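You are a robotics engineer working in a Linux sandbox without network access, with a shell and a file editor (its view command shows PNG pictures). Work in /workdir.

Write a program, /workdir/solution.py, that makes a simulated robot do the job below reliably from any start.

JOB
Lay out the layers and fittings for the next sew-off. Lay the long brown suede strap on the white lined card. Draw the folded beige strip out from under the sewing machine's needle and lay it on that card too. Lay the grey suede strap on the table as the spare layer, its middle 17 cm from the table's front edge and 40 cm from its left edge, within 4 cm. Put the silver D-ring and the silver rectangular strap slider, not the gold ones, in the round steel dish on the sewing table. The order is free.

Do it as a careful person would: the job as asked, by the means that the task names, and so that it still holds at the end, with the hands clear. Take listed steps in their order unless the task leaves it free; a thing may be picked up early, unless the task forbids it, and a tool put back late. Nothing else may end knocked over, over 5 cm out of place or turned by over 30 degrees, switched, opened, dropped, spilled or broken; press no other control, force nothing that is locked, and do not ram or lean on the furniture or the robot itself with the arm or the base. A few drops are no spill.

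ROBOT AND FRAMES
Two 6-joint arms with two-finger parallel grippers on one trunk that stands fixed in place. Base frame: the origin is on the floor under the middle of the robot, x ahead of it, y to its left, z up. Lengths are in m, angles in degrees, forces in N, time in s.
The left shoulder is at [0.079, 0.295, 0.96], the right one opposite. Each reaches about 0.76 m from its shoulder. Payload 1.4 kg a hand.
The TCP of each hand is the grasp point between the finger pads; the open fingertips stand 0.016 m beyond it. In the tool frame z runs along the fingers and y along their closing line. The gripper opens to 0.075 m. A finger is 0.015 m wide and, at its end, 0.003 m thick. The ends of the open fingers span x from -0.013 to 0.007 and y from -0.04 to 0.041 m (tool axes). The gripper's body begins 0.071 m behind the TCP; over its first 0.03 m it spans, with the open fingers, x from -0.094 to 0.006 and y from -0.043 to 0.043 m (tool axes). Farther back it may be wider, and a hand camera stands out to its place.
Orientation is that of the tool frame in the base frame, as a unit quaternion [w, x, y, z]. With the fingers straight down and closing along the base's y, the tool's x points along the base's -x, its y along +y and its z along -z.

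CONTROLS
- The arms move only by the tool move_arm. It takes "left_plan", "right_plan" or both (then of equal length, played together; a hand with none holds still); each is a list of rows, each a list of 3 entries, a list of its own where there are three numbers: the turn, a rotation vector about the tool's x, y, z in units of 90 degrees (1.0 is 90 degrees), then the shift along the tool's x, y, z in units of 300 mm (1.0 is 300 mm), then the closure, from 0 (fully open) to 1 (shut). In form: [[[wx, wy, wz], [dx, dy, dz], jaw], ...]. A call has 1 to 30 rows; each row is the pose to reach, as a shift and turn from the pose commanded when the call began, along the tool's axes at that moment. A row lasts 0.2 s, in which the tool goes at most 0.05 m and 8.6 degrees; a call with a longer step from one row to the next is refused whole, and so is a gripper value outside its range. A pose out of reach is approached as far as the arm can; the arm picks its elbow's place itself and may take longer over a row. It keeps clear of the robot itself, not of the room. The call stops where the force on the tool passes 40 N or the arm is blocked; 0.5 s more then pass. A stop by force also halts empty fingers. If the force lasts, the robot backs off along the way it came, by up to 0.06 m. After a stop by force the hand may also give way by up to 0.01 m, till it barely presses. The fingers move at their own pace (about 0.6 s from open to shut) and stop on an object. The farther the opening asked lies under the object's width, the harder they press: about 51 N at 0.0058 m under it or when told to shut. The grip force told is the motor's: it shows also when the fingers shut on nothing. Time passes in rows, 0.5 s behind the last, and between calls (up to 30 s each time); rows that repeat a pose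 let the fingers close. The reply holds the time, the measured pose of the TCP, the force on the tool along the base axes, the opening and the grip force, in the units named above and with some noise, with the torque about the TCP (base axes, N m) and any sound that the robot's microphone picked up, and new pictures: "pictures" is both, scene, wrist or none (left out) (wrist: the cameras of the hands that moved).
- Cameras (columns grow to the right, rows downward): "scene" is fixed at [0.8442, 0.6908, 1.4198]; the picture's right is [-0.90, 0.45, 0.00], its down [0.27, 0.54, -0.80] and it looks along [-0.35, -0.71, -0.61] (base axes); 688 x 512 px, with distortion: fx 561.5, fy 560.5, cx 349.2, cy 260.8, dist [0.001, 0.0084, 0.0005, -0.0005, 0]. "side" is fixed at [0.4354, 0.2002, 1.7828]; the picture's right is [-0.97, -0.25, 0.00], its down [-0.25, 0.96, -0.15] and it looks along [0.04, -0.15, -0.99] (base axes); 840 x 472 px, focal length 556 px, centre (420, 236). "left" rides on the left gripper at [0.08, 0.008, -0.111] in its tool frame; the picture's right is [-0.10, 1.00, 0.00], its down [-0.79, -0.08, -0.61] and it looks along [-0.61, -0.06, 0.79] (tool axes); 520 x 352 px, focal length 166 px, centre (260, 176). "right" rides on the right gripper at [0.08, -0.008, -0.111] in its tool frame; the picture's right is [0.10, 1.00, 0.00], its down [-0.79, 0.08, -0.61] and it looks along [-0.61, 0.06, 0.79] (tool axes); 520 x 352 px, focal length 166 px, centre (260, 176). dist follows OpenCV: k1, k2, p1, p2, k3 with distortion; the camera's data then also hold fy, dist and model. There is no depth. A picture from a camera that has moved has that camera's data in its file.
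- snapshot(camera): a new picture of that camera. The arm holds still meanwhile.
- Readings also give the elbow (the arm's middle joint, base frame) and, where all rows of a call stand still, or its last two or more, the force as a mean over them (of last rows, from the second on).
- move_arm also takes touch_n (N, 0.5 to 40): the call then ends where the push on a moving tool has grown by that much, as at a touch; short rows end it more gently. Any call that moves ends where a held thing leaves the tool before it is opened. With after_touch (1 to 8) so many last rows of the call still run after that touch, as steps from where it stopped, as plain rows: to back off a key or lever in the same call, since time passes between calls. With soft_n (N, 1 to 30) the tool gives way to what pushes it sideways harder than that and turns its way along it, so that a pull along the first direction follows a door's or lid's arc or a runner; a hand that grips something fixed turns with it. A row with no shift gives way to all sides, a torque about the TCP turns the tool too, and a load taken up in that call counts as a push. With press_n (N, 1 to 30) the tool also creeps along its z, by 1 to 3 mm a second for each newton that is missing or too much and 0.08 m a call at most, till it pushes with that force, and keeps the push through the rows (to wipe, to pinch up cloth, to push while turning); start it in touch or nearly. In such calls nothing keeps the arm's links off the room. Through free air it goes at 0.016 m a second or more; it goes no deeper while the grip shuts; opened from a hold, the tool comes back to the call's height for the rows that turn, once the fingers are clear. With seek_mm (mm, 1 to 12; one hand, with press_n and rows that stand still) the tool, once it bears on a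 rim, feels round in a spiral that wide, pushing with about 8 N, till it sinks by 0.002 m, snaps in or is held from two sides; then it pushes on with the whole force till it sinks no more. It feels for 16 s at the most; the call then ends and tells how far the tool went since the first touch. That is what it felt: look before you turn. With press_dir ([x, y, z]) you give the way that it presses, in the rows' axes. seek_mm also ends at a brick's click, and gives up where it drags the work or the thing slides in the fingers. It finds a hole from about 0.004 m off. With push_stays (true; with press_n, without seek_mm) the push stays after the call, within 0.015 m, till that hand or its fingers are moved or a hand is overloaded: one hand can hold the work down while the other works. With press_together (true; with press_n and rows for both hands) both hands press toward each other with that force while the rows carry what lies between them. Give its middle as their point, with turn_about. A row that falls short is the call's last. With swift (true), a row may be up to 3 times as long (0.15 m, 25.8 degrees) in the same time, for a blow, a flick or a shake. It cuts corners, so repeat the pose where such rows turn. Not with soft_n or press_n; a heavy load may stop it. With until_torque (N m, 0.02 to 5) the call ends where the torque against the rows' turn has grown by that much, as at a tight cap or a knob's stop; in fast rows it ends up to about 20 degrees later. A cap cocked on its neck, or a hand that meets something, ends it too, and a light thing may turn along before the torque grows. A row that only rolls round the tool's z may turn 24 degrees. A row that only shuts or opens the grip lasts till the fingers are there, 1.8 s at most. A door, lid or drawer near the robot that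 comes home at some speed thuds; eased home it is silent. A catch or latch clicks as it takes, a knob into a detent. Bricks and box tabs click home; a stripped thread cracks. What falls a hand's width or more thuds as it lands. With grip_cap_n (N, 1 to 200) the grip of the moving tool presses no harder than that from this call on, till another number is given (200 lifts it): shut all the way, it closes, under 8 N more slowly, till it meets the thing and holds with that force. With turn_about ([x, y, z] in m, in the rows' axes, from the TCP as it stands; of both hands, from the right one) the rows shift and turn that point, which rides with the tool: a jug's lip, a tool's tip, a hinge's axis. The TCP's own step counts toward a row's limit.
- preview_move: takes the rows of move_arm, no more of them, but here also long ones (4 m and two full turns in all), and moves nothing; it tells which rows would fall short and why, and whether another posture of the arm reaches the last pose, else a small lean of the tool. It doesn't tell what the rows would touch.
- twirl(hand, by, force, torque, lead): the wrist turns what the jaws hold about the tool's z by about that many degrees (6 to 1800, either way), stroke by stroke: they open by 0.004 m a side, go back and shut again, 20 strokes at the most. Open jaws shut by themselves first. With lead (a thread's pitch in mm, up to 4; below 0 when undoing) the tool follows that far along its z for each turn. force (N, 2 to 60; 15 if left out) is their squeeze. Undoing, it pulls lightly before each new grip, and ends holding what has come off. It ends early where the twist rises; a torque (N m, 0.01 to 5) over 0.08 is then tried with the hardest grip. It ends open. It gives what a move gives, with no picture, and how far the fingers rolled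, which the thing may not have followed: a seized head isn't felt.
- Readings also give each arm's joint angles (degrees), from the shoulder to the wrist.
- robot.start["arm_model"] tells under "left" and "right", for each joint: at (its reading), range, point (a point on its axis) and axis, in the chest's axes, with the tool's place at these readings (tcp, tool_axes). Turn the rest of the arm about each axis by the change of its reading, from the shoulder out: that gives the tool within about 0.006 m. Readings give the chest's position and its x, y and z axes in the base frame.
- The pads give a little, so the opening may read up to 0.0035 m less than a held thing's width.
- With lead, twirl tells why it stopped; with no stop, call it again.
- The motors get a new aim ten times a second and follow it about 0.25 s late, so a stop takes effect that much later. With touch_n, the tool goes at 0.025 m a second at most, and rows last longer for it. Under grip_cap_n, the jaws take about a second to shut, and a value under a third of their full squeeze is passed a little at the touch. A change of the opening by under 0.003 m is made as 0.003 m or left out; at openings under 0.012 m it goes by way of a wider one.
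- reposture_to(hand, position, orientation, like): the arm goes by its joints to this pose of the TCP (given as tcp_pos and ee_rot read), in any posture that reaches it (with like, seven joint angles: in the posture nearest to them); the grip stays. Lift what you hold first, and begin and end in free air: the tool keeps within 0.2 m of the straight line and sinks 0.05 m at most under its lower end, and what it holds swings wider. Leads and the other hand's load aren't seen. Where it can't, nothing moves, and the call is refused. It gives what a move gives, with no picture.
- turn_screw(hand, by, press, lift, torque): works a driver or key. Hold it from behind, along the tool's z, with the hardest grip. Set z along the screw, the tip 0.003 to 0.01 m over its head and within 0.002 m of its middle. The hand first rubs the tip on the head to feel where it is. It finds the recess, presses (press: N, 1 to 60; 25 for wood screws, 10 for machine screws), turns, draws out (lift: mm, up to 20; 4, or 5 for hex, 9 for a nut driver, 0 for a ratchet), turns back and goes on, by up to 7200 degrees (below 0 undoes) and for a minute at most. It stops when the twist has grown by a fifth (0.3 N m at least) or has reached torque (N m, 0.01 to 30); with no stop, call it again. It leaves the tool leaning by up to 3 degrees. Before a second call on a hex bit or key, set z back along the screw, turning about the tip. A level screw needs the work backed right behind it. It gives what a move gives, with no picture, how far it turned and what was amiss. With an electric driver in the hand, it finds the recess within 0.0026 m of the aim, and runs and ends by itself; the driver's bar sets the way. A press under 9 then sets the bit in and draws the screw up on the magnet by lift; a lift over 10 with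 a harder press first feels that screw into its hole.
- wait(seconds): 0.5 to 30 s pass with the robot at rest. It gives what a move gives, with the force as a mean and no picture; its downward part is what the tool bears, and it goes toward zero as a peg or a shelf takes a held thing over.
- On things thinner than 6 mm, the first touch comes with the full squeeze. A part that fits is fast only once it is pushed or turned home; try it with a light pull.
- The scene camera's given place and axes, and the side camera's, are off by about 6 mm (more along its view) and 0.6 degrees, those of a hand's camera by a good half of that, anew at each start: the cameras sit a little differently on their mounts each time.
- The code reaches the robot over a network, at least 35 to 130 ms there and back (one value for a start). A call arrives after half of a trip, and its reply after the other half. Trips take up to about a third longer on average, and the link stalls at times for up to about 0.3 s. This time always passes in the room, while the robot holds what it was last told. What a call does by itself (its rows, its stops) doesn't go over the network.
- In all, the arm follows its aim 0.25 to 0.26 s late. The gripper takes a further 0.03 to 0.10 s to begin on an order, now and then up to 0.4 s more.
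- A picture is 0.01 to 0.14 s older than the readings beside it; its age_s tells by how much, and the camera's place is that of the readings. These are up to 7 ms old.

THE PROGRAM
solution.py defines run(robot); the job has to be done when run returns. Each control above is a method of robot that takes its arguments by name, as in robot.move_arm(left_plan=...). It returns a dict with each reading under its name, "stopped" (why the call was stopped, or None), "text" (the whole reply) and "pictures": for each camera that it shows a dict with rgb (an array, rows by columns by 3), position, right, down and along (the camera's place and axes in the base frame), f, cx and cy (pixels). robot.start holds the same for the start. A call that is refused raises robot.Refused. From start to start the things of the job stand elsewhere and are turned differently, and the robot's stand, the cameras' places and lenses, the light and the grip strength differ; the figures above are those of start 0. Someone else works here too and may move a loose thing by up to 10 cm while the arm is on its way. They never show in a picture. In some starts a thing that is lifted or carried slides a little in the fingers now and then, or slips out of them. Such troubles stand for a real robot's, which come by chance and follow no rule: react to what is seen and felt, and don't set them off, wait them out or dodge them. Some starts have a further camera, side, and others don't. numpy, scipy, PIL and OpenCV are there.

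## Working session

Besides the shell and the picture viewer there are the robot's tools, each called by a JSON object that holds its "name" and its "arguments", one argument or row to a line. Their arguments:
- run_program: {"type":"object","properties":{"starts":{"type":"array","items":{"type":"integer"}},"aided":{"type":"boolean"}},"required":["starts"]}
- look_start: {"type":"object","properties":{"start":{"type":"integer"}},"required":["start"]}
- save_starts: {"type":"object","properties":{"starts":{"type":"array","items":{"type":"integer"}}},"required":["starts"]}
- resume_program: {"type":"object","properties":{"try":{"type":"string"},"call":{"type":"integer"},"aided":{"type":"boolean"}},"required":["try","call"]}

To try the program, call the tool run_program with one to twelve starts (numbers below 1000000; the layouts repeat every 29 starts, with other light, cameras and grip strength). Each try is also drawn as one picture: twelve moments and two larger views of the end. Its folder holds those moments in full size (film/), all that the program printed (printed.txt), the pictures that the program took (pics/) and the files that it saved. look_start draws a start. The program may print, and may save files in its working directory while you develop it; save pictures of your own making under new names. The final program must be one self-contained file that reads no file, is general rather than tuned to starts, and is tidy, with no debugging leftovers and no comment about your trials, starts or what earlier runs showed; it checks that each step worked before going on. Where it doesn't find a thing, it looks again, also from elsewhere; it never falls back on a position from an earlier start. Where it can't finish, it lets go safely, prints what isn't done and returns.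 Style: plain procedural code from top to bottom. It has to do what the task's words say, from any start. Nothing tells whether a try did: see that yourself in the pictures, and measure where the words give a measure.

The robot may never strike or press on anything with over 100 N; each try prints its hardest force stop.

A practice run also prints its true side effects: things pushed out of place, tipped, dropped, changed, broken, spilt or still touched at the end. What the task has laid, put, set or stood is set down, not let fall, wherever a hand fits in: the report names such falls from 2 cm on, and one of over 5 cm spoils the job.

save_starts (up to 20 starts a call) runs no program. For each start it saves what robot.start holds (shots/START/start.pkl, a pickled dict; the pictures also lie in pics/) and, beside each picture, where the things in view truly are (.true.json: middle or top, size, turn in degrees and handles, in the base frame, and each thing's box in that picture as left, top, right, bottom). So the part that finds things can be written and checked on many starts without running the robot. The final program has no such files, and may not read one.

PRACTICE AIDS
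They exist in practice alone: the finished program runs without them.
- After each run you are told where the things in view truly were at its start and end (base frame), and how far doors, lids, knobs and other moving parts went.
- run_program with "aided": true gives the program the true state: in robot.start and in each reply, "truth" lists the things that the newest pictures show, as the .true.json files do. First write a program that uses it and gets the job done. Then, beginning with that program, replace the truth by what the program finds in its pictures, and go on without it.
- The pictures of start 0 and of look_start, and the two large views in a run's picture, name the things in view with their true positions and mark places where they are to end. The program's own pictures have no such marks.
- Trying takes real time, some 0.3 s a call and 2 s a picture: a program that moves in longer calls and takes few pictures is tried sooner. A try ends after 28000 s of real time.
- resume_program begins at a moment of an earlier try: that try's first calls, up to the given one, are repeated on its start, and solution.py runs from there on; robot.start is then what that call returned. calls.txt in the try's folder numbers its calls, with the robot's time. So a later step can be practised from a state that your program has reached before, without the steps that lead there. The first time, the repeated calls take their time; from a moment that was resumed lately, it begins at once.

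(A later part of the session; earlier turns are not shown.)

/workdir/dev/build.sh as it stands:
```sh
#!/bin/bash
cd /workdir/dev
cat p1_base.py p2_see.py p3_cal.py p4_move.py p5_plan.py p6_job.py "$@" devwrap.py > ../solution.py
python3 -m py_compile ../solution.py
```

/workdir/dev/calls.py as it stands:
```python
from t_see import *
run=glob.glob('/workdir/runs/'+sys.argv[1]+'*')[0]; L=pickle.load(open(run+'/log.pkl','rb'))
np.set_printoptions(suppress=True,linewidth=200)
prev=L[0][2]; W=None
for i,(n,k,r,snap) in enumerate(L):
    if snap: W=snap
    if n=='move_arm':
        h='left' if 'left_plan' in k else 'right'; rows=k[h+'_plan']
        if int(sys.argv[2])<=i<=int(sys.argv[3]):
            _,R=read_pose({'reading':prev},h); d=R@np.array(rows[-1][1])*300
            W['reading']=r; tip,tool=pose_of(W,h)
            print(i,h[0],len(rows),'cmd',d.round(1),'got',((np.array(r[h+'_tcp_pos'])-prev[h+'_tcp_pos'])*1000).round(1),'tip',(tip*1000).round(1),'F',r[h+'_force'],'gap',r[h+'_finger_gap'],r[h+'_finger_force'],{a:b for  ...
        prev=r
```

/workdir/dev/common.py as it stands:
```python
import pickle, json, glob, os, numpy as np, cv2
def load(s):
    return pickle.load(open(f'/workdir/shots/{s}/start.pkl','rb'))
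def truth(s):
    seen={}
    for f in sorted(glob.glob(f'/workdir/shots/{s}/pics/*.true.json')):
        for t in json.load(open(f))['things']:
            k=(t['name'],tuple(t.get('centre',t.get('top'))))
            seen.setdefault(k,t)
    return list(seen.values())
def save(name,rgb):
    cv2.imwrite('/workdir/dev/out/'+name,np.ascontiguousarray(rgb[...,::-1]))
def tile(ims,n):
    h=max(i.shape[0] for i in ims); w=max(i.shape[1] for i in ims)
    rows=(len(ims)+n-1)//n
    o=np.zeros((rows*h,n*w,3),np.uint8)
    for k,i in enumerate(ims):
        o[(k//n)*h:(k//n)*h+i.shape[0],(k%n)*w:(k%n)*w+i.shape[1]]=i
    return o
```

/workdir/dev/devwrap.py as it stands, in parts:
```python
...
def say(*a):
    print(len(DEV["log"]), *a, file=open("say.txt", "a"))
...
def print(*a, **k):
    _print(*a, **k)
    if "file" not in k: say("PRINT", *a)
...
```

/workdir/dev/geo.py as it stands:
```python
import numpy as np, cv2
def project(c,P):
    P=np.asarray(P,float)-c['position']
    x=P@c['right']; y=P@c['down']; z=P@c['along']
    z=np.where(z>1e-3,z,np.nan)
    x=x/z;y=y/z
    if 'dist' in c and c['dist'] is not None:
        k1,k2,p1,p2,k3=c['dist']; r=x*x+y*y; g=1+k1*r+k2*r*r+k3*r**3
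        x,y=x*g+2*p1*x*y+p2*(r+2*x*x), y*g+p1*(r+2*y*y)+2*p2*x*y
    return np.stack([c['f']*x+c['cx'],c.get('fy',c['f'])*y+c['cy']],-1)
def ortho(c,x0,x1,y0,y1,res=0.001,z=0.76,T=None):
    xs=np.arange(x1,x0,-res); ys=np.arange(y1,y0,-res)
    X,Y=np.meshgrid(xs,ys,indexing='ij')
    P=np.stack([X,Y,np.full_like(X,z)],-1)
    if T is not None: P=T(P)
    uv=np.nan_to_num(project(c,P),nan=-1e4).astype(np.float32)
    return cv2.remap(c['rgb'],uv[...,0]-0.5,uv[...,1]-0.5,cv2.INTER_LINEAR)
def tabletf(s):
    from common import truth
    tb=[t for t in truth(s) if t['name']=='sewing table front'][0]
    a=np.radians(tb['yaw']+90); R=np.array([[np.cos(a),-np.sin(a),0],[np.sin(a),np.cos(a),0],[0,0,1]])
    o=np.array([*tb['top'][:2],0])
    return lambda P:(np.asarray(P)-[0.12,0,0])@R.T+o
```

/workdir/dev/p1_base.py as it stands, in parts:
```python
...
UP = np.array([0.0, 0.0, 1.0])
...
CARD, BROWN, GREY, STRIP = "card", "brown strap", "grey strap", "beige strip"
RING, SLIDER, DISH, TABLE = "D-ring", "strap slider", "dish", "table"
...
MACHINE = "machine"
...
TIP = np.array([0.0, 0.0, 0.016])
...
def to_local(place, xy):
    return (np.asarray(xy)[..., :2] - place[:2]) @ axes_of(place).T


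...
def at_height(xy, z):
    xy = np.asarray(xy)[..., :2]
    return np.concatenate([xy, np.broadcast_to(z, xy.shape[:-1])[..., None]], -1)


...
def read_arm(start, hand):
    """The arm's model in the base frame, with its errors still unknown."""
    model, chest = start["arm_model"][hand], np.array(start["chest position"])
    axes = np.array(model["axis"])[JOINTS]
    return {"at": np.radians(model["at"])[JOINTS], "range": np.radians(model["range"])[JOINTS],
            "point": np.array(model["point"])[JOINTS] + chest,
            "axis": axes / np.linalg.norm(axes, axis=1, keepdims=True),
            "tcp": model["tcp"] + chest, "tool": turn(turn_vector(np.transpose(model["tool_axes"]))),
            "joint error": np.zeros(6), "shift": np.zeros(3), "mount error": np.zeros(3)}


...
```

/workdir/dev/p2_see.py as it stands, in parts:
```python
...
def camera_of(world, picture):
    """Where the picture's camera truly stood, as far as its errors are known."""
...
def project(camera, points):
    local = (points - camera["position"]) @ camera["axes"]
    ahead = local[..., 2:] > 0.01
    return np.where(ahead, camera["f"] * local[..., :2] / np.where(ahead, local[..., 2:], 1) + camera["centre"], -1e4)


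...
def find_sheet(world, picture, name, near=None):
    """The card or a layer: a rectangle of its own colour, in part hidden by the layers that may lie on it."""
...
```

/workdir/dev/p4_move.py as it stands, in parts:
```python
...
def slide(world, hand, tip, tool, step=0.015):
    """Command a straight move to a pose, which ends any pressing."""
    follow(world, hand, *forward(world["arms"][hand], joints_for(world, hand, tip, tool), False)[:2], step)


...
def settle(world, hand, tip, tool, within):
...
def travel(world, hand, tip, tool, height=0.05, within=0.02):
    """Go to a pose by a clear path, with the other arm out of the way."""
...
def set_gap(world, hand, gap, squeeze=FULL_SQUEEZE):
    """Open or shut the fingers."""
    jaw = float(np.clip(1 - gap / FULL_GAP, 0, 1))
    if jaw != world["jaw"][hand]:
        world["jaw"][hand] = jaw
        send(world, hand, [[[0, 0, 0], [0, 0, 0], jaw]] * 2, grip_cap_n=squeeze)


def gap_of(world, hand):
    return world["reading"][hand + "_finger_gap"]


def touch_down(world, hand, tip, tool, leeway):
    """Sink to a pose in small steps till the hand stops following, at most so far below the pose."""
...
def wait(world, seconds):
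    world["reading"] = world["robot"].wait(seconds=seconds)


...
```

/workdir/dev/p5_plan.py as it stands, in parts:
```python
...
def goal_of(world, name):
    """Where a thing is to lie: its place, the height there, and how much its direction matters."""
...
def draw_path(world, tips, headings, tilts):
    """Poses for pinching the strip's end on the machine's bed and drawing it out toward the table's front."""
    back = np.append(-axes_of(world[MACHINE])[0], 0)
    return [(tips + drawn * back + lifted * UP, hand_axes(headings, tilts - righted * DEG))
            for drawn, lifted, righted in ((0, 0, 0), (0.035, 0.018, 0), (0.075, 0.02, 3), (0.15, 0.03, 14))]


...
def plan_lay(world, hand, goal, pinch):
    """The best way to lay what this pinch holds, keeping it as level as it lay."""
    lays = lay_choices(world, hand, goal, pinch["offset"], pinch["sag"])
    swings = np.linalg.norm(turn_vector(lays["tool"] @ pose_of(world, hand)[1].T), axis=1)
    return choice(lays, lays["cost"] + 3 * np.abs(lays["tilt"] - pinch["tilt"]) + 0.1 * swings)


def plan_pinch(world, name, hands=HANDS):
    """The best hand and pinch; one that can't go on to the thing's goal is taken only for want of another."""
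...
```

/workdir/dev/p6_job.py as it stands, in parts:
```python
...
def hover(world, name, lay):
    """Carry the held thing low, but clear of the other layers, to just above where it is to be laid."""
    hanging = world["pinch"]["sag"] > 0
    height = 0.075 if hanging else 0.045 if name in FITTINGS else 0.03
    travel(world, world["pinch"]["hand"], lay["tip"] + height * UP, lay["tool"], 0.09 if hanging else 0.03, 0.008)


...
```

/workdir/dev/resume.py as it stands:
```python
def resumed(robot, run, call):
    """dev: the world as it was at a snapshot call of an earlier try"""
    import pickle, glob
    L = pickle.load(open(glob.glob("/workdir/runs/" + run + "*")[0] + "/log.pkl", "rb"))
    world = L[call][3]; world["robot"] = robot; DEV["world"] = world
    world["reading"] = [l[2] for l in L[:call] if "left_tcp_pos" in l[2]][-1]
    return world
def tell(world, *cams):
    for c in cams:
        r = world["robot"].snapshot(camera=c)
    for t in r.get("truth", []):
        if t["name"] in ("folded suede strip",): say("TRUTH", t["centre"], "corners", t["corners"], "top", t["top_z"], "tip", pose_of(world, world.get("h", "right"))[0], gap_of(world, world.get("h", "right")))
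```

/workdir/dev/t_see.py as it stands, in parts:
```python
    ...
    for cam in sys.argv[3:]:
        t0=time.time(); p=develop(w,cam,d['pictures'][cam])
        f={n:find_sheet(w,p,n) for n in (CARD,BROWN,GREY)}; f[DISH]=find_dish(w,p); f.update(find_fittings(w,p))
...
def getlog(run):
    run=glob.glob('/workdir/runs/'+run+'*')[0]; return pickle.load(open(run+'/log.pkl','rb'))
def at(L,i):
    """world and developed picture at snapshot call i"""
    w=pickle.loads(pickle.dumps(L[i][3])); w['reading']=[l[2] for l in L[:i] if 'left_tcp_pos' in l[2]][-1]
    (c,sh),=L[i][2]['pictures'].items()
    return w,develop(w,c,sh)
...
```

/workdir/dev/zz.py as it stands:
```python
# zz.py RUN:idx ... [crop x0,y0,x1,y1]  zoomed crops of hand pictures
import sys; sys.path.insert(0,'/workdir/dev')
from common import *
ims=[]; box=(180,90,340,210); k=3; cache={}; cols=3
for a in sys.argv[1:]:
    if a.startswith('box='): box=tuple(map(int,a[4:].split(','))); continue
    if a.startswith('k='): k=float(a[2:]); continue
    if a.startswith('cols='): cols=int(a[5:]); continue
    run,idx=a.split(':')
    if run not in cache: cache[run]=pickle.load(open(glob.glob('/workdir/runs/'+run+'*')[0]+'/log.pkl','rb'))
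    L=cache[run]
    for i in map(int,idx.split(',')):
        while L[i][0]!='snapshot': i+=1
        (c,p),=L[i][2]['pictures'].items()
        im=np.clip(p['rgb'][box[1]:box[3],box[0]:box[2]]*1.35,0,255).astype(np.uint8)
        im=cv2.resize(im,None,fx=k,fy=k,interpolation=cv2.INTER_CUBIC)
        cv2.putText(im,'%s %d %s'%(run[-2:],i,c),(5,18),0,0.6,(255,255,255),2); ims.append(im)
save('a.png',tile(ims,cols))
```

```bash
cd /workdir/dev; cat resume.py x3.py; python3 calls.py 014_start89 183 211 | cut -c1-190; ls ../runs/014_start89/film; head -5 ../runs/014_start89/calls.txt
```

```text
def resumed(robot, run, call):
    """dev: the world as it was at a snapshot call of an earlier try"""
    import pickle, glob
    L = pickle.load(open(glob.glob("/workdir/runs/" + run + "*")[0] + "/log.pkl", "rb"))
    world = L[call][3]; world["robot"] = robot; DEV["world"] = world
    world["reading"] = [l[2] for l in L[:call] if "left_tcp_pos" in l[2]][-1]
    return world
def tell(world, *cams):
    for c in cams:
        r = world["robot"].snapshot(camera=c)
    for t in r.get("truth", []):
        if t["name"] in ("folded suede strip",): say("TRUTH", t["centre"], "corners", t["corners"], "top", t["top_z"], "tip", pose_of(world, world.get("h", "right"))[0], gap_of(world, world.get("h", "right")))
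def run(robot):
    world = resumed(robot, "011_start75", 188)
    world["strip end"] = world[MACHINE] = np.array([0.736 - 0.003, -0.046, 0.0])
    pinch = plan_pinch(world, STRIP)
    hand, poses = pinch["hand"], draw_path(world, pinch["tip"], pinch["heading"], pinch["tilt"])
    travel(world, hand, *poses[2], 0.09, 0.006)
    set_gap(world, hand, pinch["gap"])
    slide(world, hand, pinch["tip"] + 0.014 * UP, pinch["tool"], 0.012)
    settle(world, hand, pinch["tip"] + 0.014 * UP, pinch["tool"], 0.004)
    touch_down(world, hand, pinch["tip"], pinch["tool"], 0.009)
    world["jaw"][hand] = 1.0
    world["reading"] = robot.move_arm(**{hand + "_plan": [[[0, 0, 0], [0, 0, 0], 1.0]] * 3}, grip_cap_n=6)
    say(gap_of(world, hand), world["reading"][hand + "_finger_force"], pose_of(world, hand)[0] - pinch["tip"])
    for pose in poses[1:]:
        slide(world, hand, *pose, 0.008)
        tell(world, hand, "scene")
    world["load"] = [np.append(TIP, 0.01)]; world["pinch"] = pinch
    lay = plan_lay(world, hand, goal_of(world, STRIP), dict(pinch, sag=0.006))
    say(lay)
    travel(world, hand, lay["tip"] + 0.06 * UP, lay["tool"], 0.07, 0.008)
    tell(world, hand, "scene")
    for h in (0.04, 0.02, 0.01):
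        slide(world, hand, lay["tip"] + h * UP, lay["tool"]); settle(world, hand, lay["tip"] + h * UP, lay["tool"], 0.004)
        tell(world, hand, "scene")
    touch_down(world, hand, lay["tip"], lay["tool"], 0.002)
    tell(world, hand, "scene")
    ease_up(world, hand, lay["tool"], 0.003)
    set_gap(world, hand, 0.052)
    tell(world, hand, "scene")
    back_off(world, hand, 0.07)
    tell(world, hand, "scene")
183 r 15 cmd [-74.8  -0.3  13.4] got [-74.    0.7  14.3] tip [595.  -51.  847.7] F [-1.0, -2.2, -1.2] gap 0.0348 3.5 {} 
185 r 5 cmd [-20.1  48.6  -5. ] got [-21.3  48.    6.4] tip [571.3  -0.6 852.8] F [-5.2, -3.7, 0.0] gap 0.0348 3.8 {} 
188 r 1 cmd [ 0.8  1.2 -4.8] got [ 0.8  1.4 -3.6] tip [571.8   0.9 848.9] F [-9.7, -6.3, -0.1] gap 0.0348 4.0 {} 
189 r 1 cmd [-0.  -0.3 -5. ] got [ 1.   0.1 -2.1] tip [573.5   0.7 846.9] F [-5.7, -4.2, 1.5] gap 0.0348 4.0 {} 
190 r 1 cmd [-1.7 -0.  -5. ] got [-2.   0.4 -4.6] tip [571.    1.  841.6] F [0.6, 0.7, 1.6] gap 0.0348 3.2 {} 
191 r 1 cmd [ 0.8 -0.3 -5. ] got [ 2.1  0.7 -3.4] tip [573.7   1.6 839.1] F [0.9, 0.1, 1.3] gap 0.0348 4.2 {} 
192 r 1 cmd [-1.8 -0.9 -4.9] got [-1.9 -0.7 -5.4] tip [571.2   1.5 833. ] F [-3.5, -2.8, 1.6] gap 0.0348 3.4 {} 
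193 r 1 cmd [ 0.7 -0.8 -5. ] got [ 0.6 -0.2 -5.7] tip [571.9   0.5 826.9] F [5.8, 2.6, 0.1] gap 0.0348 4.4 {} 
194 r 1 cmd [-0.1  0.1 -5. ] got [ 0.3 -0.5 -4.4] tip [572.4   0.9 823.2] F [-2.9, -1.3, 2.2] gap 0.0348 4.2 {} 
195 r 1 cmd [-0.6 -0.2 -4.9] got [-0.9 -0.1 -5.3] tip [571.5   0.2 817.8] F [0.7, 0.0, 1.9] gap 0.0348 4.5 {} 
196 r 1 cmd [ 0.4  0.4 -4.9] got [ 0.2  0.3 -4.7] tip [571.7   0.8 813. ] F [-0.2, -2.3, 2.5] gap 0.035 4.2 {} 
197 r 1 cmd [ 0.2 -0.1 -4.9] got [ 0.9  0.1 -5.1] tip [573.2   0.5 807.8] F [-0.7, -0.6, 1.1] gap 0.035 4.0 {} 
198 r 1 cmd [-1.3  0.2 -4.9] got [-2.  -1.2 -6.6] tip [570.5  -0.  801.1] F [-3.7, -3.7, 0.4] gap 0.035 3.7 {} 
199 r 1 cmd [ 1.3  0.6 -5. ] got [-0.4 -0.4 -6.5] tip [570.4  -0.  795.2] F [-3.4, -2.0, 2.7] gap 0.035 4.1 {} 
200 r 1 cmd [ 1.4  0.6 -5.1] got [ 3.6  3.6 -0.9] tip [573.5   3.  793.3] F [-0.9, -0.4, 1.5] gap 0.035 4.6 {} 
201 r 1 cmd [-1.6 -2.2 -4.8] got [-1.1 -0.8 -3.9] tip [572.6   2.  790. ] F [-0.6, -0.7, 2.0] gap 0.035 4.3 {} 
202 r 1 cmd [-0.7 -1.2 -4.9] got [-1.1 -1.8 -6.4] tip [571.6  -0.  783.2] F [3.8, 2.9, 0.0] gap 0.035 4.0 {} 
203 r 1 cmd [ 0.3  0.6 -5. ] got [ 0.   0.3 -2.7] tip [571.8   0.9 780.7] F [1.0, -0.7, 3.0] gap 0.035 3.5 {} 
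204 r 1 cmd [ 0.1 -0.2 -4.9] got [-0.5 -0.6 -5.6] tip [570.6   0.1 774. ] F [1.2, 0.1, 1.4] gap 0.035 4.4 {} 
205 r 1 cmd [ 1.3  0.6 -5. ] got [ 1.4 -0.4 -6.5] tip [572.2  -0.2 768. ] F [-3.6, -2.3, 3.0] gap 0.035 4.8 {} 
206 r 2 cmd [ 1.   1.2 11.7] got [-0.4  2.4  1.5] tip [572.3   2.5 770.1] F [8.5, 5.4, -3.0] gap 0.035 4.7 {} 
207 r 2 cmd [0. 0. 0.] got [ 0.  -1.3 -0.8] tip [572.3   0.4 768.6] F [1.9, 1.0, -0.6] gap 0.0481 0.1 {'grip_cap_n': 200} 
208 r 8 cmd [-48.8 -13.6  45.8] got [-46.  -13.1  42.4] tip [527.2 -12.2 811.9] F [4.1, 3.8, -1.5] gap 0.0481 0.0 {} 
209 r 18 cmd [-218.4 -444.9  193. ] got [-227.  -443.2  194.2] tip [ 292.3 -473.9 1000.9] F [-5.4, 4.8, -4.4] gap 0.0481 0.2 {} 
00_0s.png
01_24s.png
02_44s.png
03_64s.png
04_102s.png
05_123s.png
06_151s.png
07_193s.png
08_217s.png
09_254s.png
10_298s.png
11_321s.png
1 7.8 s move_arm
2 11.2 s move_arm
3 12.8 s wait
4 12.9 s snapshot
5 16.6 s move_arm
```

```bash
cd /workdir/dev; python3 zz.py box=130,30,390,230 k=1.7 014_start89:125,188 014_start91:126,193 014_start104:126,188
```

```text
(no output)
```

View /workdir/dev/out/a.png

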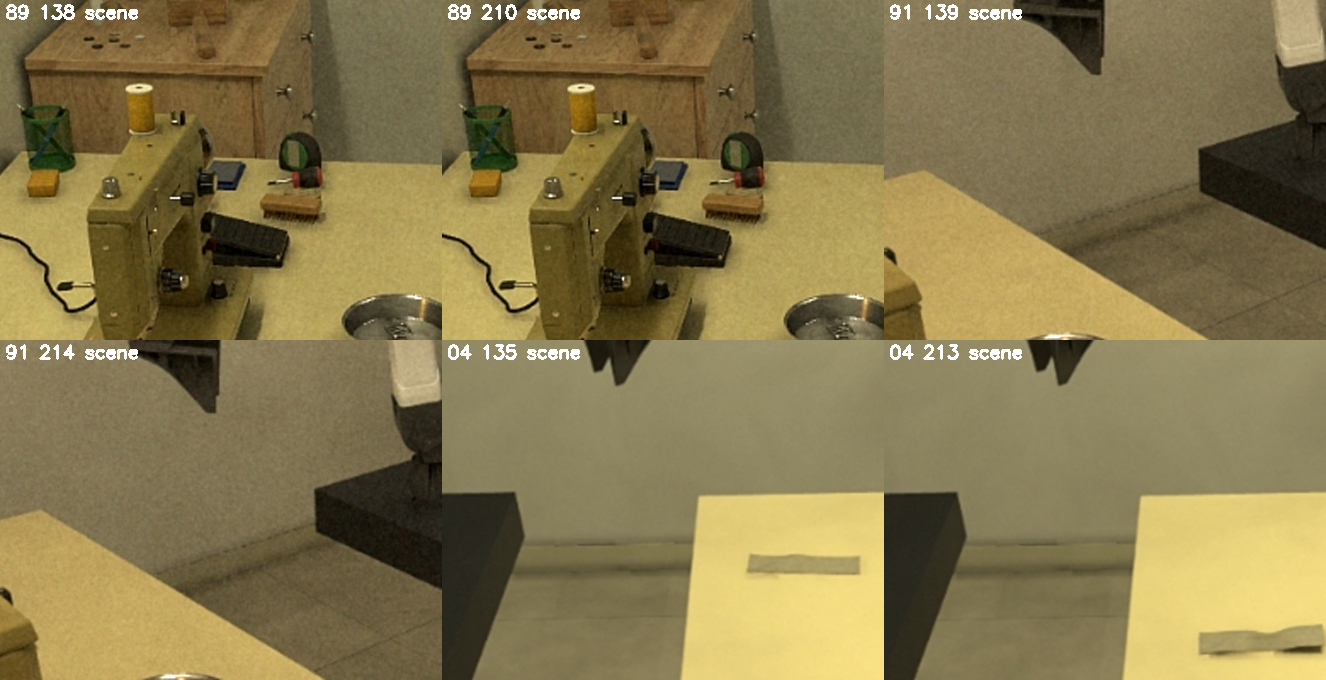

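```bash
cd /workdir/dev; python3 zz.py box=130,30,390,230 k=1.7 014_start89:124,187 014_start91:125,192 014_start104:125,187
```

```text
(no output)
```

View /workdir/dev/out/a.png

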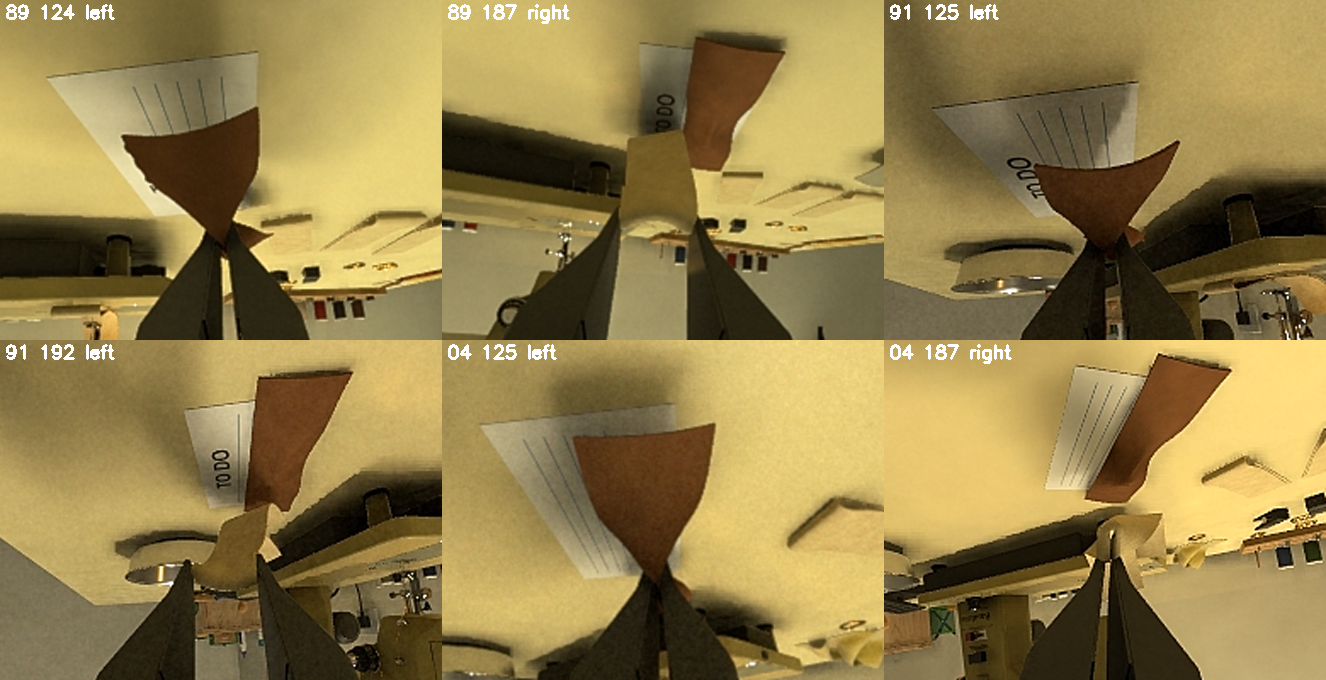

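```bash
cd /workdir/dev; cat > endv.py <<'EOF'
# endv.py RUN... : zoomed crops of the last fixed-camera pictures round the card and the grey strap
from t_see import *
ims=[]
for run in sys.argv[1:]:
    L=getlog(run)
    i=[k for k,l in enumerate(L) if l[0]=='snapshot' and 'scene' in l[2]['pictures']][-1]
    w,p=at(L,i); cam=camera_of(w,p); rgb=L[i][2]['pictures']['scene']['rgb']
    for n in (CARD,GREY):
        c=project(cam,at_height(w[n],0.77)); s=cam['f']*0.11/np.linalg.norm(at_height(w[n],0.77)-cam['position'])
        M=np.array([[s/110,0,c[0]-s],[0,s/110,c[1]-s*0.75]])
        im=cv2.warpAffine(np.clip(rgb*1.35,0,255).astype(np.uint8),M,(220,165),flags=cv2.INTER_CUBIC|cv2.WARP_INVERSE_MAP)
        cv2.putText(im,run[9:],(3,14),0,0.5,(255,255,255),1); ims.append(im)
save('a.png',tile(ims,6))
EOF
python3 endv.py 014_start89 014_start91 014_start92 014_start93 014_start94 014_start104
```

```text
(no output)
```

View /workdir/dev/out/a.png

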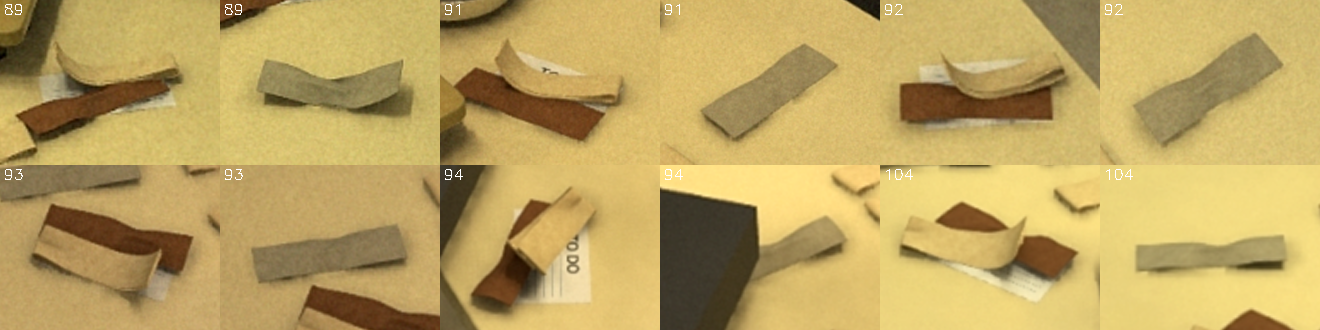

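```bash
cd /workdir/dev; python3 calls.py 014_start104 178 188 | cut -c1-190; for r in 91 92 93 94; do grep -A8 '===== beige' ../runs/014_start$r/say.txt | grep -E 'pinch|lay cost|gap|touch' | cut -c1-120; done; grep -B6 -A12 'no hand' ../runs/014_start94/say.txt | sed 's/array//g' | cut -c1-150
```

```text
178 r 1 cmd [-1.3  0.2 -5. ] got [ 1.   1.2 -0.6] tip [753.2 -47.3 829.4] F [3.5, 1.7, 1.0] gap 0.0617 0.1 {} 
179 r 1 cmd [-2.1 -1.5 -4.8] got [-0.2 -1.4 -0.1] tip [752.9 -49.4 828.4] F [9.9, 4.9, -1.3] gap 0.0617 0.1 {} 
180 r 2 cmd [0. 0. 0.] got [-1.4  0.8 -0.4] tip [751.2 -47.7 828. ] F [-3.1, -1.3, 1.9] gap 0.0384 3.8 {'grip_cap_n': 6} 
181 r 9 cmd [-32.4   1.4  31.1] got [-35.6  -4.9   6.3] tip [717.4 -52.6 835. ] F [13.3, 5.2, -2.6] gap 0.0355 5.3 {} 
182 r 8 cmd [-40.5  -0.1   3.2] got [-40.7   0.    4.8] tip [677.2 -52.4 838.7] F [6.1, 1.9, -2.6] gap 0.0353 4.6 {} 
183 r 15 cmd [-74.4   0.5  12.7] got [-75.6   0.8  11.6] tip [601.  -51.6 848.9] F [2.3, 1.0, -1.7] gap 0.035 3.5 {} 
185 r 9 cmd [-58.1 103.1  -6.2] got [-57.2 105.3   6.7] tip [541.1  49.8 854.2] F [-6.7, -9.4, -0.3] gap 0.0122 3.1 {} 
188 r 1 cmd [-1.9  0.4 -4.9] got [-0.1  0.2 -0.5] tip [541.1  49.4 853. ] F [0.2, -0.5, 1.6] gap 0.0036 8.5 {} 
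172 pinch beige strip left cost 3.6 tilt 68 offset -0.050 -0.34633881435034336
184 touch [ 0.0012 -0.0006  0.003 ] 2
185 gap 0.0344 3.8 [ 0.0034 -0.      0.0052]
190 lay cost 1.3 tilt 45 heading 290
170 pinch beige strip right cost 1.1 tilt 62 offset -0.050 -0.08887736592111206
179 touch [ 0.004   0.0016 -0.0014] 1
180 gap 0.0367 6.9 [ 0.0045  0.0019 -0.001 ]
185 lay cost 0.9 tilt 45 heading 333
174 pinch beige strip right cost 1.9 tilt 62 offset -0.050 -0.08766233416071148
184 touch [ 0.0016  0.0004 -0.0064] 1
185 gap 0.0368 6.5 [ 0.003   0.0009 -0.0064]
189 lay cost 1.8 tilt 45 heading 331
211 touch [ 0.0032  0.0019 -0.0011] 1
190 pinch beige strip left cost 2.3 tilt 64 offset -0.050 0.7868283099219137
197 touch [ 0.0031 -0.0002 -0.0003] 1
198 gap 0.0367 7.5 [0.0038 0.0013 0.    ]
202 lay cost 2.3 tilt 29 heading 286
222 touch [ 0.0023 -0.0007 -0.0035] 0
132 touch [ 0.0009  0.0004 -0.0002] 1
133 release 0.0026 [-0.0008  0.0007  0.0059]
137   find scene brown strap (([0.241, 0.298, 1.834]), 0.65)
137   find scene card (([0.254, 0.301, 1.867]), 0.66)
137 ===== grey strap
137 pinch grey strap left cost inf tilt -25 offset -0.040 None
137 PRINT Mishap: no hand can get at the grey strap.
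139   find scene grey strap (([ 1.078, -0.523,  0.63 ]), 0.0)
140   find side grey strap (([1.09 , 0.005, 0.787]), 0.04)
143   find right grey strap (([ 1.029, -0.124,  2.227]), 0.06)
146   find right grey strap (([0.465, 0.032, 1.101]), 0.06)
149   find right grey strap (([ 0.509, -0.147,  2.358]), 0.2)
154   find left grey strap (([0.269, 0.315, 1.886]), 0.05)
157   find left grey strap (([0.19 , 0.171, 2.358]), 0.05)
160   find left grey strap (([0.239, 0.285, 1.886]), 0.02)
163   find left grey strap (([0.016, 0.582, 0.708]), 0.84)
163 ===== grey strap
163 pinch grey strap left cost 0.1 tilt -5 offset 0.000 None
166   find left grey strap (([0.017, 0.583, 0.708]), 0.86)
```

```bash
cd /workdir/dev; head -3 ../runs/014_start94/say.txt | sed 's/array//g' | cut -c1-400; cat > t_g.py <<'EOF'
from t_see import *
L=getlog(sys.argv[1]); name=GREY
idx=[k for k,l in enumerate(L) if l[0]=='snapshot'][:12]
for i in idx:
    w,p=at(L,i); f=find_sheet(w,p,name); print(i,p['name'],f['place'].round(3),to_local(w[TABLE],f['place']).round(2),round(f['score'],2))
EOF
python3 t_g.py 014_start94; cat t_plan.py
```

```text
36 miss 0.36
36 strip end [0.4755 0.4114 0.7868] 0.5765199197834607 [ 0.356 -0.666] {'card': ([0.254, 0.301, 1.867]), 'brown strap': ([0.161, 0.463, 0.842]), 'grey strap': ([ 1.078, -0.24 ,  0.705]), 'D-ring': ([0.296, 0.138, 4.295]), 'strap slider': ([0.389, 0.257, 2.043]), 'dish': ([0.46 , 0.025, 0.944])}
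36 ===== D-ring
4 left [0.018 0.598 0.707] [ 0.16 -0.19] 0.39
7 left [0.274 0.298 1.859] [ 0.13 -0.58] 0.1
10 left [-0.084  0.776  0.759] [0.21 0.01] 0.4
13 left [ 1.1   -0.115  2.409] [ 0.42 -1.46] 0.1
16 left [ 1.042 -0.007  0.785] [ 0.45 -1.34] 0.1
20 right [ 0.837 -0.433  3.796] [ 0.01 -1.5 ] 0.2
23 right [0.175 0.199 2.304] [-0.02 -0.58] 0.2
26 right [0.27  0.366 1.806] [ 0.17 -0.53] 0.04
29 right [0.232 0.337 1.806] [ 0.12 -0.53] 0.07
32 right [0.262 0.354 1.806] [ 0.16 -0.54] 0.05
34 scene [0.02  0.578 0.733] [ 0.14 -0.21] 0.39
35 side [0.013 0.581 0.733] [ 0.14 -0.2 ] 0.31
from t_see import *
def full(s):
    d=load(s); w=mkworld(d,s); w.update(places(s)); w['load']=[]; w['parked']={'left':True,'right':True}
    w['strip end']=w[MACHINE]=np.r_[to_base(w[TABLE],[0.359,-0.66]),w[TABLE][2]]
    return w
if __name__=='__main__':
  for s in range(29):
    w=full(s); t0=time.time(); p=plan_pinch(w,STRIP); g=goal_of(w,STRIP); l=plan_lay(w,p['hand'],g,p)
    print(s,p['hand'][0],'%.1f d%d t%d s%d | lay %.1f t%d turn %d'%(p['cost'],round(1000*to_local(w['strip end'],p['tip'])[0]),round(p['tilt']/DEG),round((p['heading']-w[TABLE][2])/DEG),l['cost'],round(l['tilt']/DEG),round(wrap(l['heading']-w[CARD][2],np.pi)/DEG)),end=' || ' if s%3<2 else '\n')
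```

```bash
cd /workdir/dev; cat ed.py; cat > x4.py <<'EOF'
def run(robot):
    world = resumed(robot, "014_start104", 167)
    world["strip end"] = world[MACHINE] = np.array([0.7378, -0.0489, -0.002])
    pinch = plan_pinch(world, STRIP)
    hand, poses = pinch["hand"], draw_path(world, pinch["tip"], pinch["heading"], pinch["tilt"])
    travel(world, hand, *poses[2], 0.09, 0.006)
    set_gap(world, hand, pinch["gap"])
    slide(world, hand, pinch["tip"] + 0.014 * UP, pinch["tool"], 0.012)
    settle(world, hand, pinch["tip"] + 0.014 * UP, pinch["tool"], 0.004)
    touch_down(world, hand, pinch["tip"], pinch["tool"], 0.009)
    def st(t): say(t, gap_of(world, hand), world["reading"][hand + "_finger_force"])
    set_gap(world, hand, 0.028, 6); st("grip")
    for pose in poses[1:]:
        slide(world, hand, *pose, 0.008); st("draw")
    tell(world, hand, "scene")
    world["load"] = [np.append(TIP, 0.01)]; world["pinch"] = pinch
    lay = plan_lay(world, hand, goal_of(world, STRIP), pinch)
    hover(world, STRIP, lay); st("hover")
    for k in range(3):
        wait(world, 1.0); st("wait")
    tell(world, hand, "scene")
    for g in (0.028, 0.024, 0.020, 0.015):
        set_gap(world, hand, g, 30); wait(world, 1.0); st(g); wait(world, 0.5); st(g)
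        tell(world, hand)
EOF
./build.sh resume.py x4.py; grep -n '^16[5-9] ' ../runs/014_start104/calls.txt
```

```text
import re
def sub(f,a,b):
    s=open(f).read(); assert s.count(a)==1,(f,a,s.count(a)); open(f,'w').write(s.replace(a,b))
def subfn(f,name,new):
    s=open(f).read(); m=re.search(r'^def %s\(.*?(?=^def |^# -----|\Z)'%name,s,re.S|re.M); assert m,name
    open(f,'w').write(s[:m.start()]+(new.strip('\n')+'\n\n\n' if new else '')+s[m.end():])
165:165 261.8 s move_arm
166:166 261.9 s snapshot
167:167 262.2 s snapshot
168:168 268.0 s move_arm
169:169 268.9 s move_arm
```

{"name": "resume_program", "arguments": {
  "try": "014_start104",
  "call": 167,
  "aided": true
}}

```text
start 104: the program ran to its end; ended at 288 s after 12 calls; force stops 0; side effects: suede loop is still touched; picture: runs/015_start104/film.png
truly, at the start (base frame, m): suede strap middle [0.55, 0.21, 0.761], its own corners [[0.474, 0.227, 0.763], [0.477, 0.182, 0.761], [0.626, 0.193, 0.761], [0.623, 0.238, 0.763]], 100% lying open; job card middle [0.596, 0.042, 0.76], turned -41.0 degrees; folded suede strip middle [0.802, -0.05, 0.83], its own corners [[0.857, -0.031, 0.859], [0.857, -0.069, 0.859], [0.855, -0.069, 0.861], [0.855, -0.032, 0.861]], 45% lying open; suede strap middle [0.531, 0.399, 0.761], its own corners [[0.458, 0.427, 0.763], [0.454, 0.382, 0.761], [0.603, 0.37, 0.761], [0.607, 0.415, 0.763]], 100% lying open; sewing table front top [0.51, -0.15, 0.76], turned -90.0 degrees; D-ring middle [0.43, 0.025, 0.762], turned -10.0 degrees; fittings dish middle [0.599, -0.299, 0.781], turned -163.0 degrees; strap slider middle [0.611, -0.103, 0.762], turned 113.0 degrees; zigzag slider middle [0.751, -0.15, 1.001], slid to 0.0 (shut 0.0, open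 0.036)
truly, at the end (base frame, m): suede strap middle [0.609, 0.06, 0.767], its own corners [[0.568, 0.125, 0.761], [0.538, 0.092, 0.761], [0.652, -0.005, 0.766], [0.68, 0.029, 0.77]], 100% lying open; job card middle [0.597, 0.041, 0.76], turned -41.0 degrees; folded suede strip middle [0.642, -0.049, 0.822], its own corners [[0.692, -0.013, 0.795], [0.703, -0.047, 0.808], [0.707, -0.059, 0.85], [0.704, -0.024, 0.837]], 51% lying open; suede strap middle [0.542, 0.218, 0.767], its own corners [[0.468, 0.241, 0.761], [0.468, 0.196, 0.761], [0.616, 0.195, 0.77], [0.616, 0.239, 0.77]], 99% lying open; sewing table front top [0.51, -0.15, 0.76], turned -90.0 degrees; D-ring middle [0.597, -0.276, 0.776], turned -15.0 degrees; fittings dish middle [0.599, -0.299, 0.781], turned -163.0 degrees; strap slider middle [0.596, -0.323, 0.776], turned 119.0 degrees; thread tension dial middle [0.76, -0.088, 0.926], turned to 0.0 degrees (shut 0.0, open 240.0); needle bar middle [0.8, -0.052, 0.884], slid to -0.0 (shut -0.024, open 0.01); feed dog middle [0.801, -0.05, 0.819], slid to -0.002 (shut -0.004, open 0.004); slide plate middle [0.799, -0.006, 0.821], slid to 0.0 (shut 0.0, open 0.05); presser foot middle [0.809, -0.048, 0.863], slid to 0.0117 (shut 0.0, open 0.012); zigzag slider middle [0.751, -0.15, 1.001], slid to 0.0 (shut 0.0, open 0.036); thread take-up lever middle [0.783, -0.057, 0.997], turned to 0.0 degrees (shut -25.0, open 60.0); sewing machine middle [0.805, -0.154, 0.925], turned -90.0 degrees
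truly, parts that move: zigzag slider slides from 0 (shut) to 36 (open) mm: 0 at the start, 0 to 0 on the way, 0 at the end; leather clip jaw turns from 0 (shut) to 28 (open) degrees: -0 at the start, -0 to -0 on the way, -0 at the end; slide plate slides from 0 (shut) to 50 (open) mm: 0 at the start, 0 to 0 on the way, 0 at the end; thread tension dial turns from 0 (shut) to 240 (open) degrees: -0 at the start, -0 to -0 on the way, 0 at the end; needle bar slides from -24 (shut) to 10 (open) mm: -0 at the start, -0 to -0 on the way, -0 at the end; presser foot slides from 0 (shut) to 12 (open) mm: 11.4 at the start, 11.4 to 11.7 on the way, 11.7 at the end; thread take-up lever turns from -25 (shut) to 60 (open) degrees: 0 at the start, 0 to 0 on the way, 0 at the end; foot pressure knob turns from 0 (shut) to 180 (open) degrees: 90 at the start, 90 to 90 on the way, 90 at the end
))]):
           ~~~~^^^^^^^^^^^^^^^^^^^^^^^^^^^^^^^^^^^^^^^^^^^^^^^^^^^^^^^^^^^^^^^^^^^^^^^^^^^^^^^^^^^^^^^^^^^^^^^^^^^^^^^^^^
  File "solution.py", line 738, in send
    raise RuntimeError("the %s hand was stopped (%s)" % (hand, reading["stopped"]))
RuntimeError: the right hand was stopped (stopped in row 14 (right hand): the held thing left the tool; the commanded pose is now the measured one)
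```

```bash
cd /workdir/dev; head -8 ../runs/015_start104/say.txt | cut -c1-200; python3 - <<'EOF'
import pickle
L=pickle.load(open('/workdir/runs/015_start104/log.pkl','rb'))
for n,k,r,s in L[-5:]: print(n,{a:b for a,b in k.items() if 'plan' not in a},r['right_finger_gap'],r['right_finger_force'],r['stopped'])
print(L[-1][2]['text'][:900])
EOF
```

```text
1 pinch beige strip right cost 3.8 tilt 66 offset -0.050 0.08526646259971647
9 touch [0.0041 0.001  0.0032] 2
10 grip 0.0384 4.1
11 draw 0.0353 4.2
12 draw 0.0353 4.5
13 STOP stopped in row 14 (right hand): the held thing left the tool; the commanded pose is now the measured one
13 SHORT []
13 Traceback (most recent call last):
move_arm {} 0.0617 0.0 None
move_arm {'grip_cap_n': 6} 0.0384 4.1 None
move_arm {} 0.0353 4.2 None
move_arm {} 0.0353 4.5 None
move_arm {} 0.0269 2.6 stopped in row 14 (right hand): the held thing left the tool; the commanded pose is now the measured one
time_s: 288.4
left_tcp_pos: [0.2974, 0.4655, 1.007]
left_ee_rot: [0.044, -0.303, 0.952, 0.016]
left_force: [1.2, -0.3, -1.0]
left_moment: [0.01, -0.03, 0.01]
left_finger_gap: 0.0552
left_finger_force: 0.1
left_joint angles: [-34.8, 8.8, 0.0, 88.3, 77.6, 90.2, 0.5]
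left_elbow: [0.109, 0.3341, 1.221]
right_tcp_pos: [0.5939, -0.0554, 0.8538]
right_ee_rot: [0.434, -0.059, 0.899, 0.005]
right_force: [-0.7, -0.6, -0.3]
right_moment: [0.01, 0.02, 0.01]
right_finger_gap: 0.0269
right_finger_force: 2.6
right_joint angles: [29.0, 45.4, 0.0, 82.9, 2.9, 109.0, 12.8]
right_elbow: [0.2421, -0.199, 1.1449]
right joints allow a turn about the tool's z of: [100.0, -130.0]
chest position: [-0.0001, 0.0, 0.9601]
chest axes: [[1.0, 0.0, 0.0], [0.0, 1.0, 0.0], [0.0, 0.0, 1.0]]
stopped in row 14 (right hand): the held thing left the tool; the commanded pose is now the measured one
```

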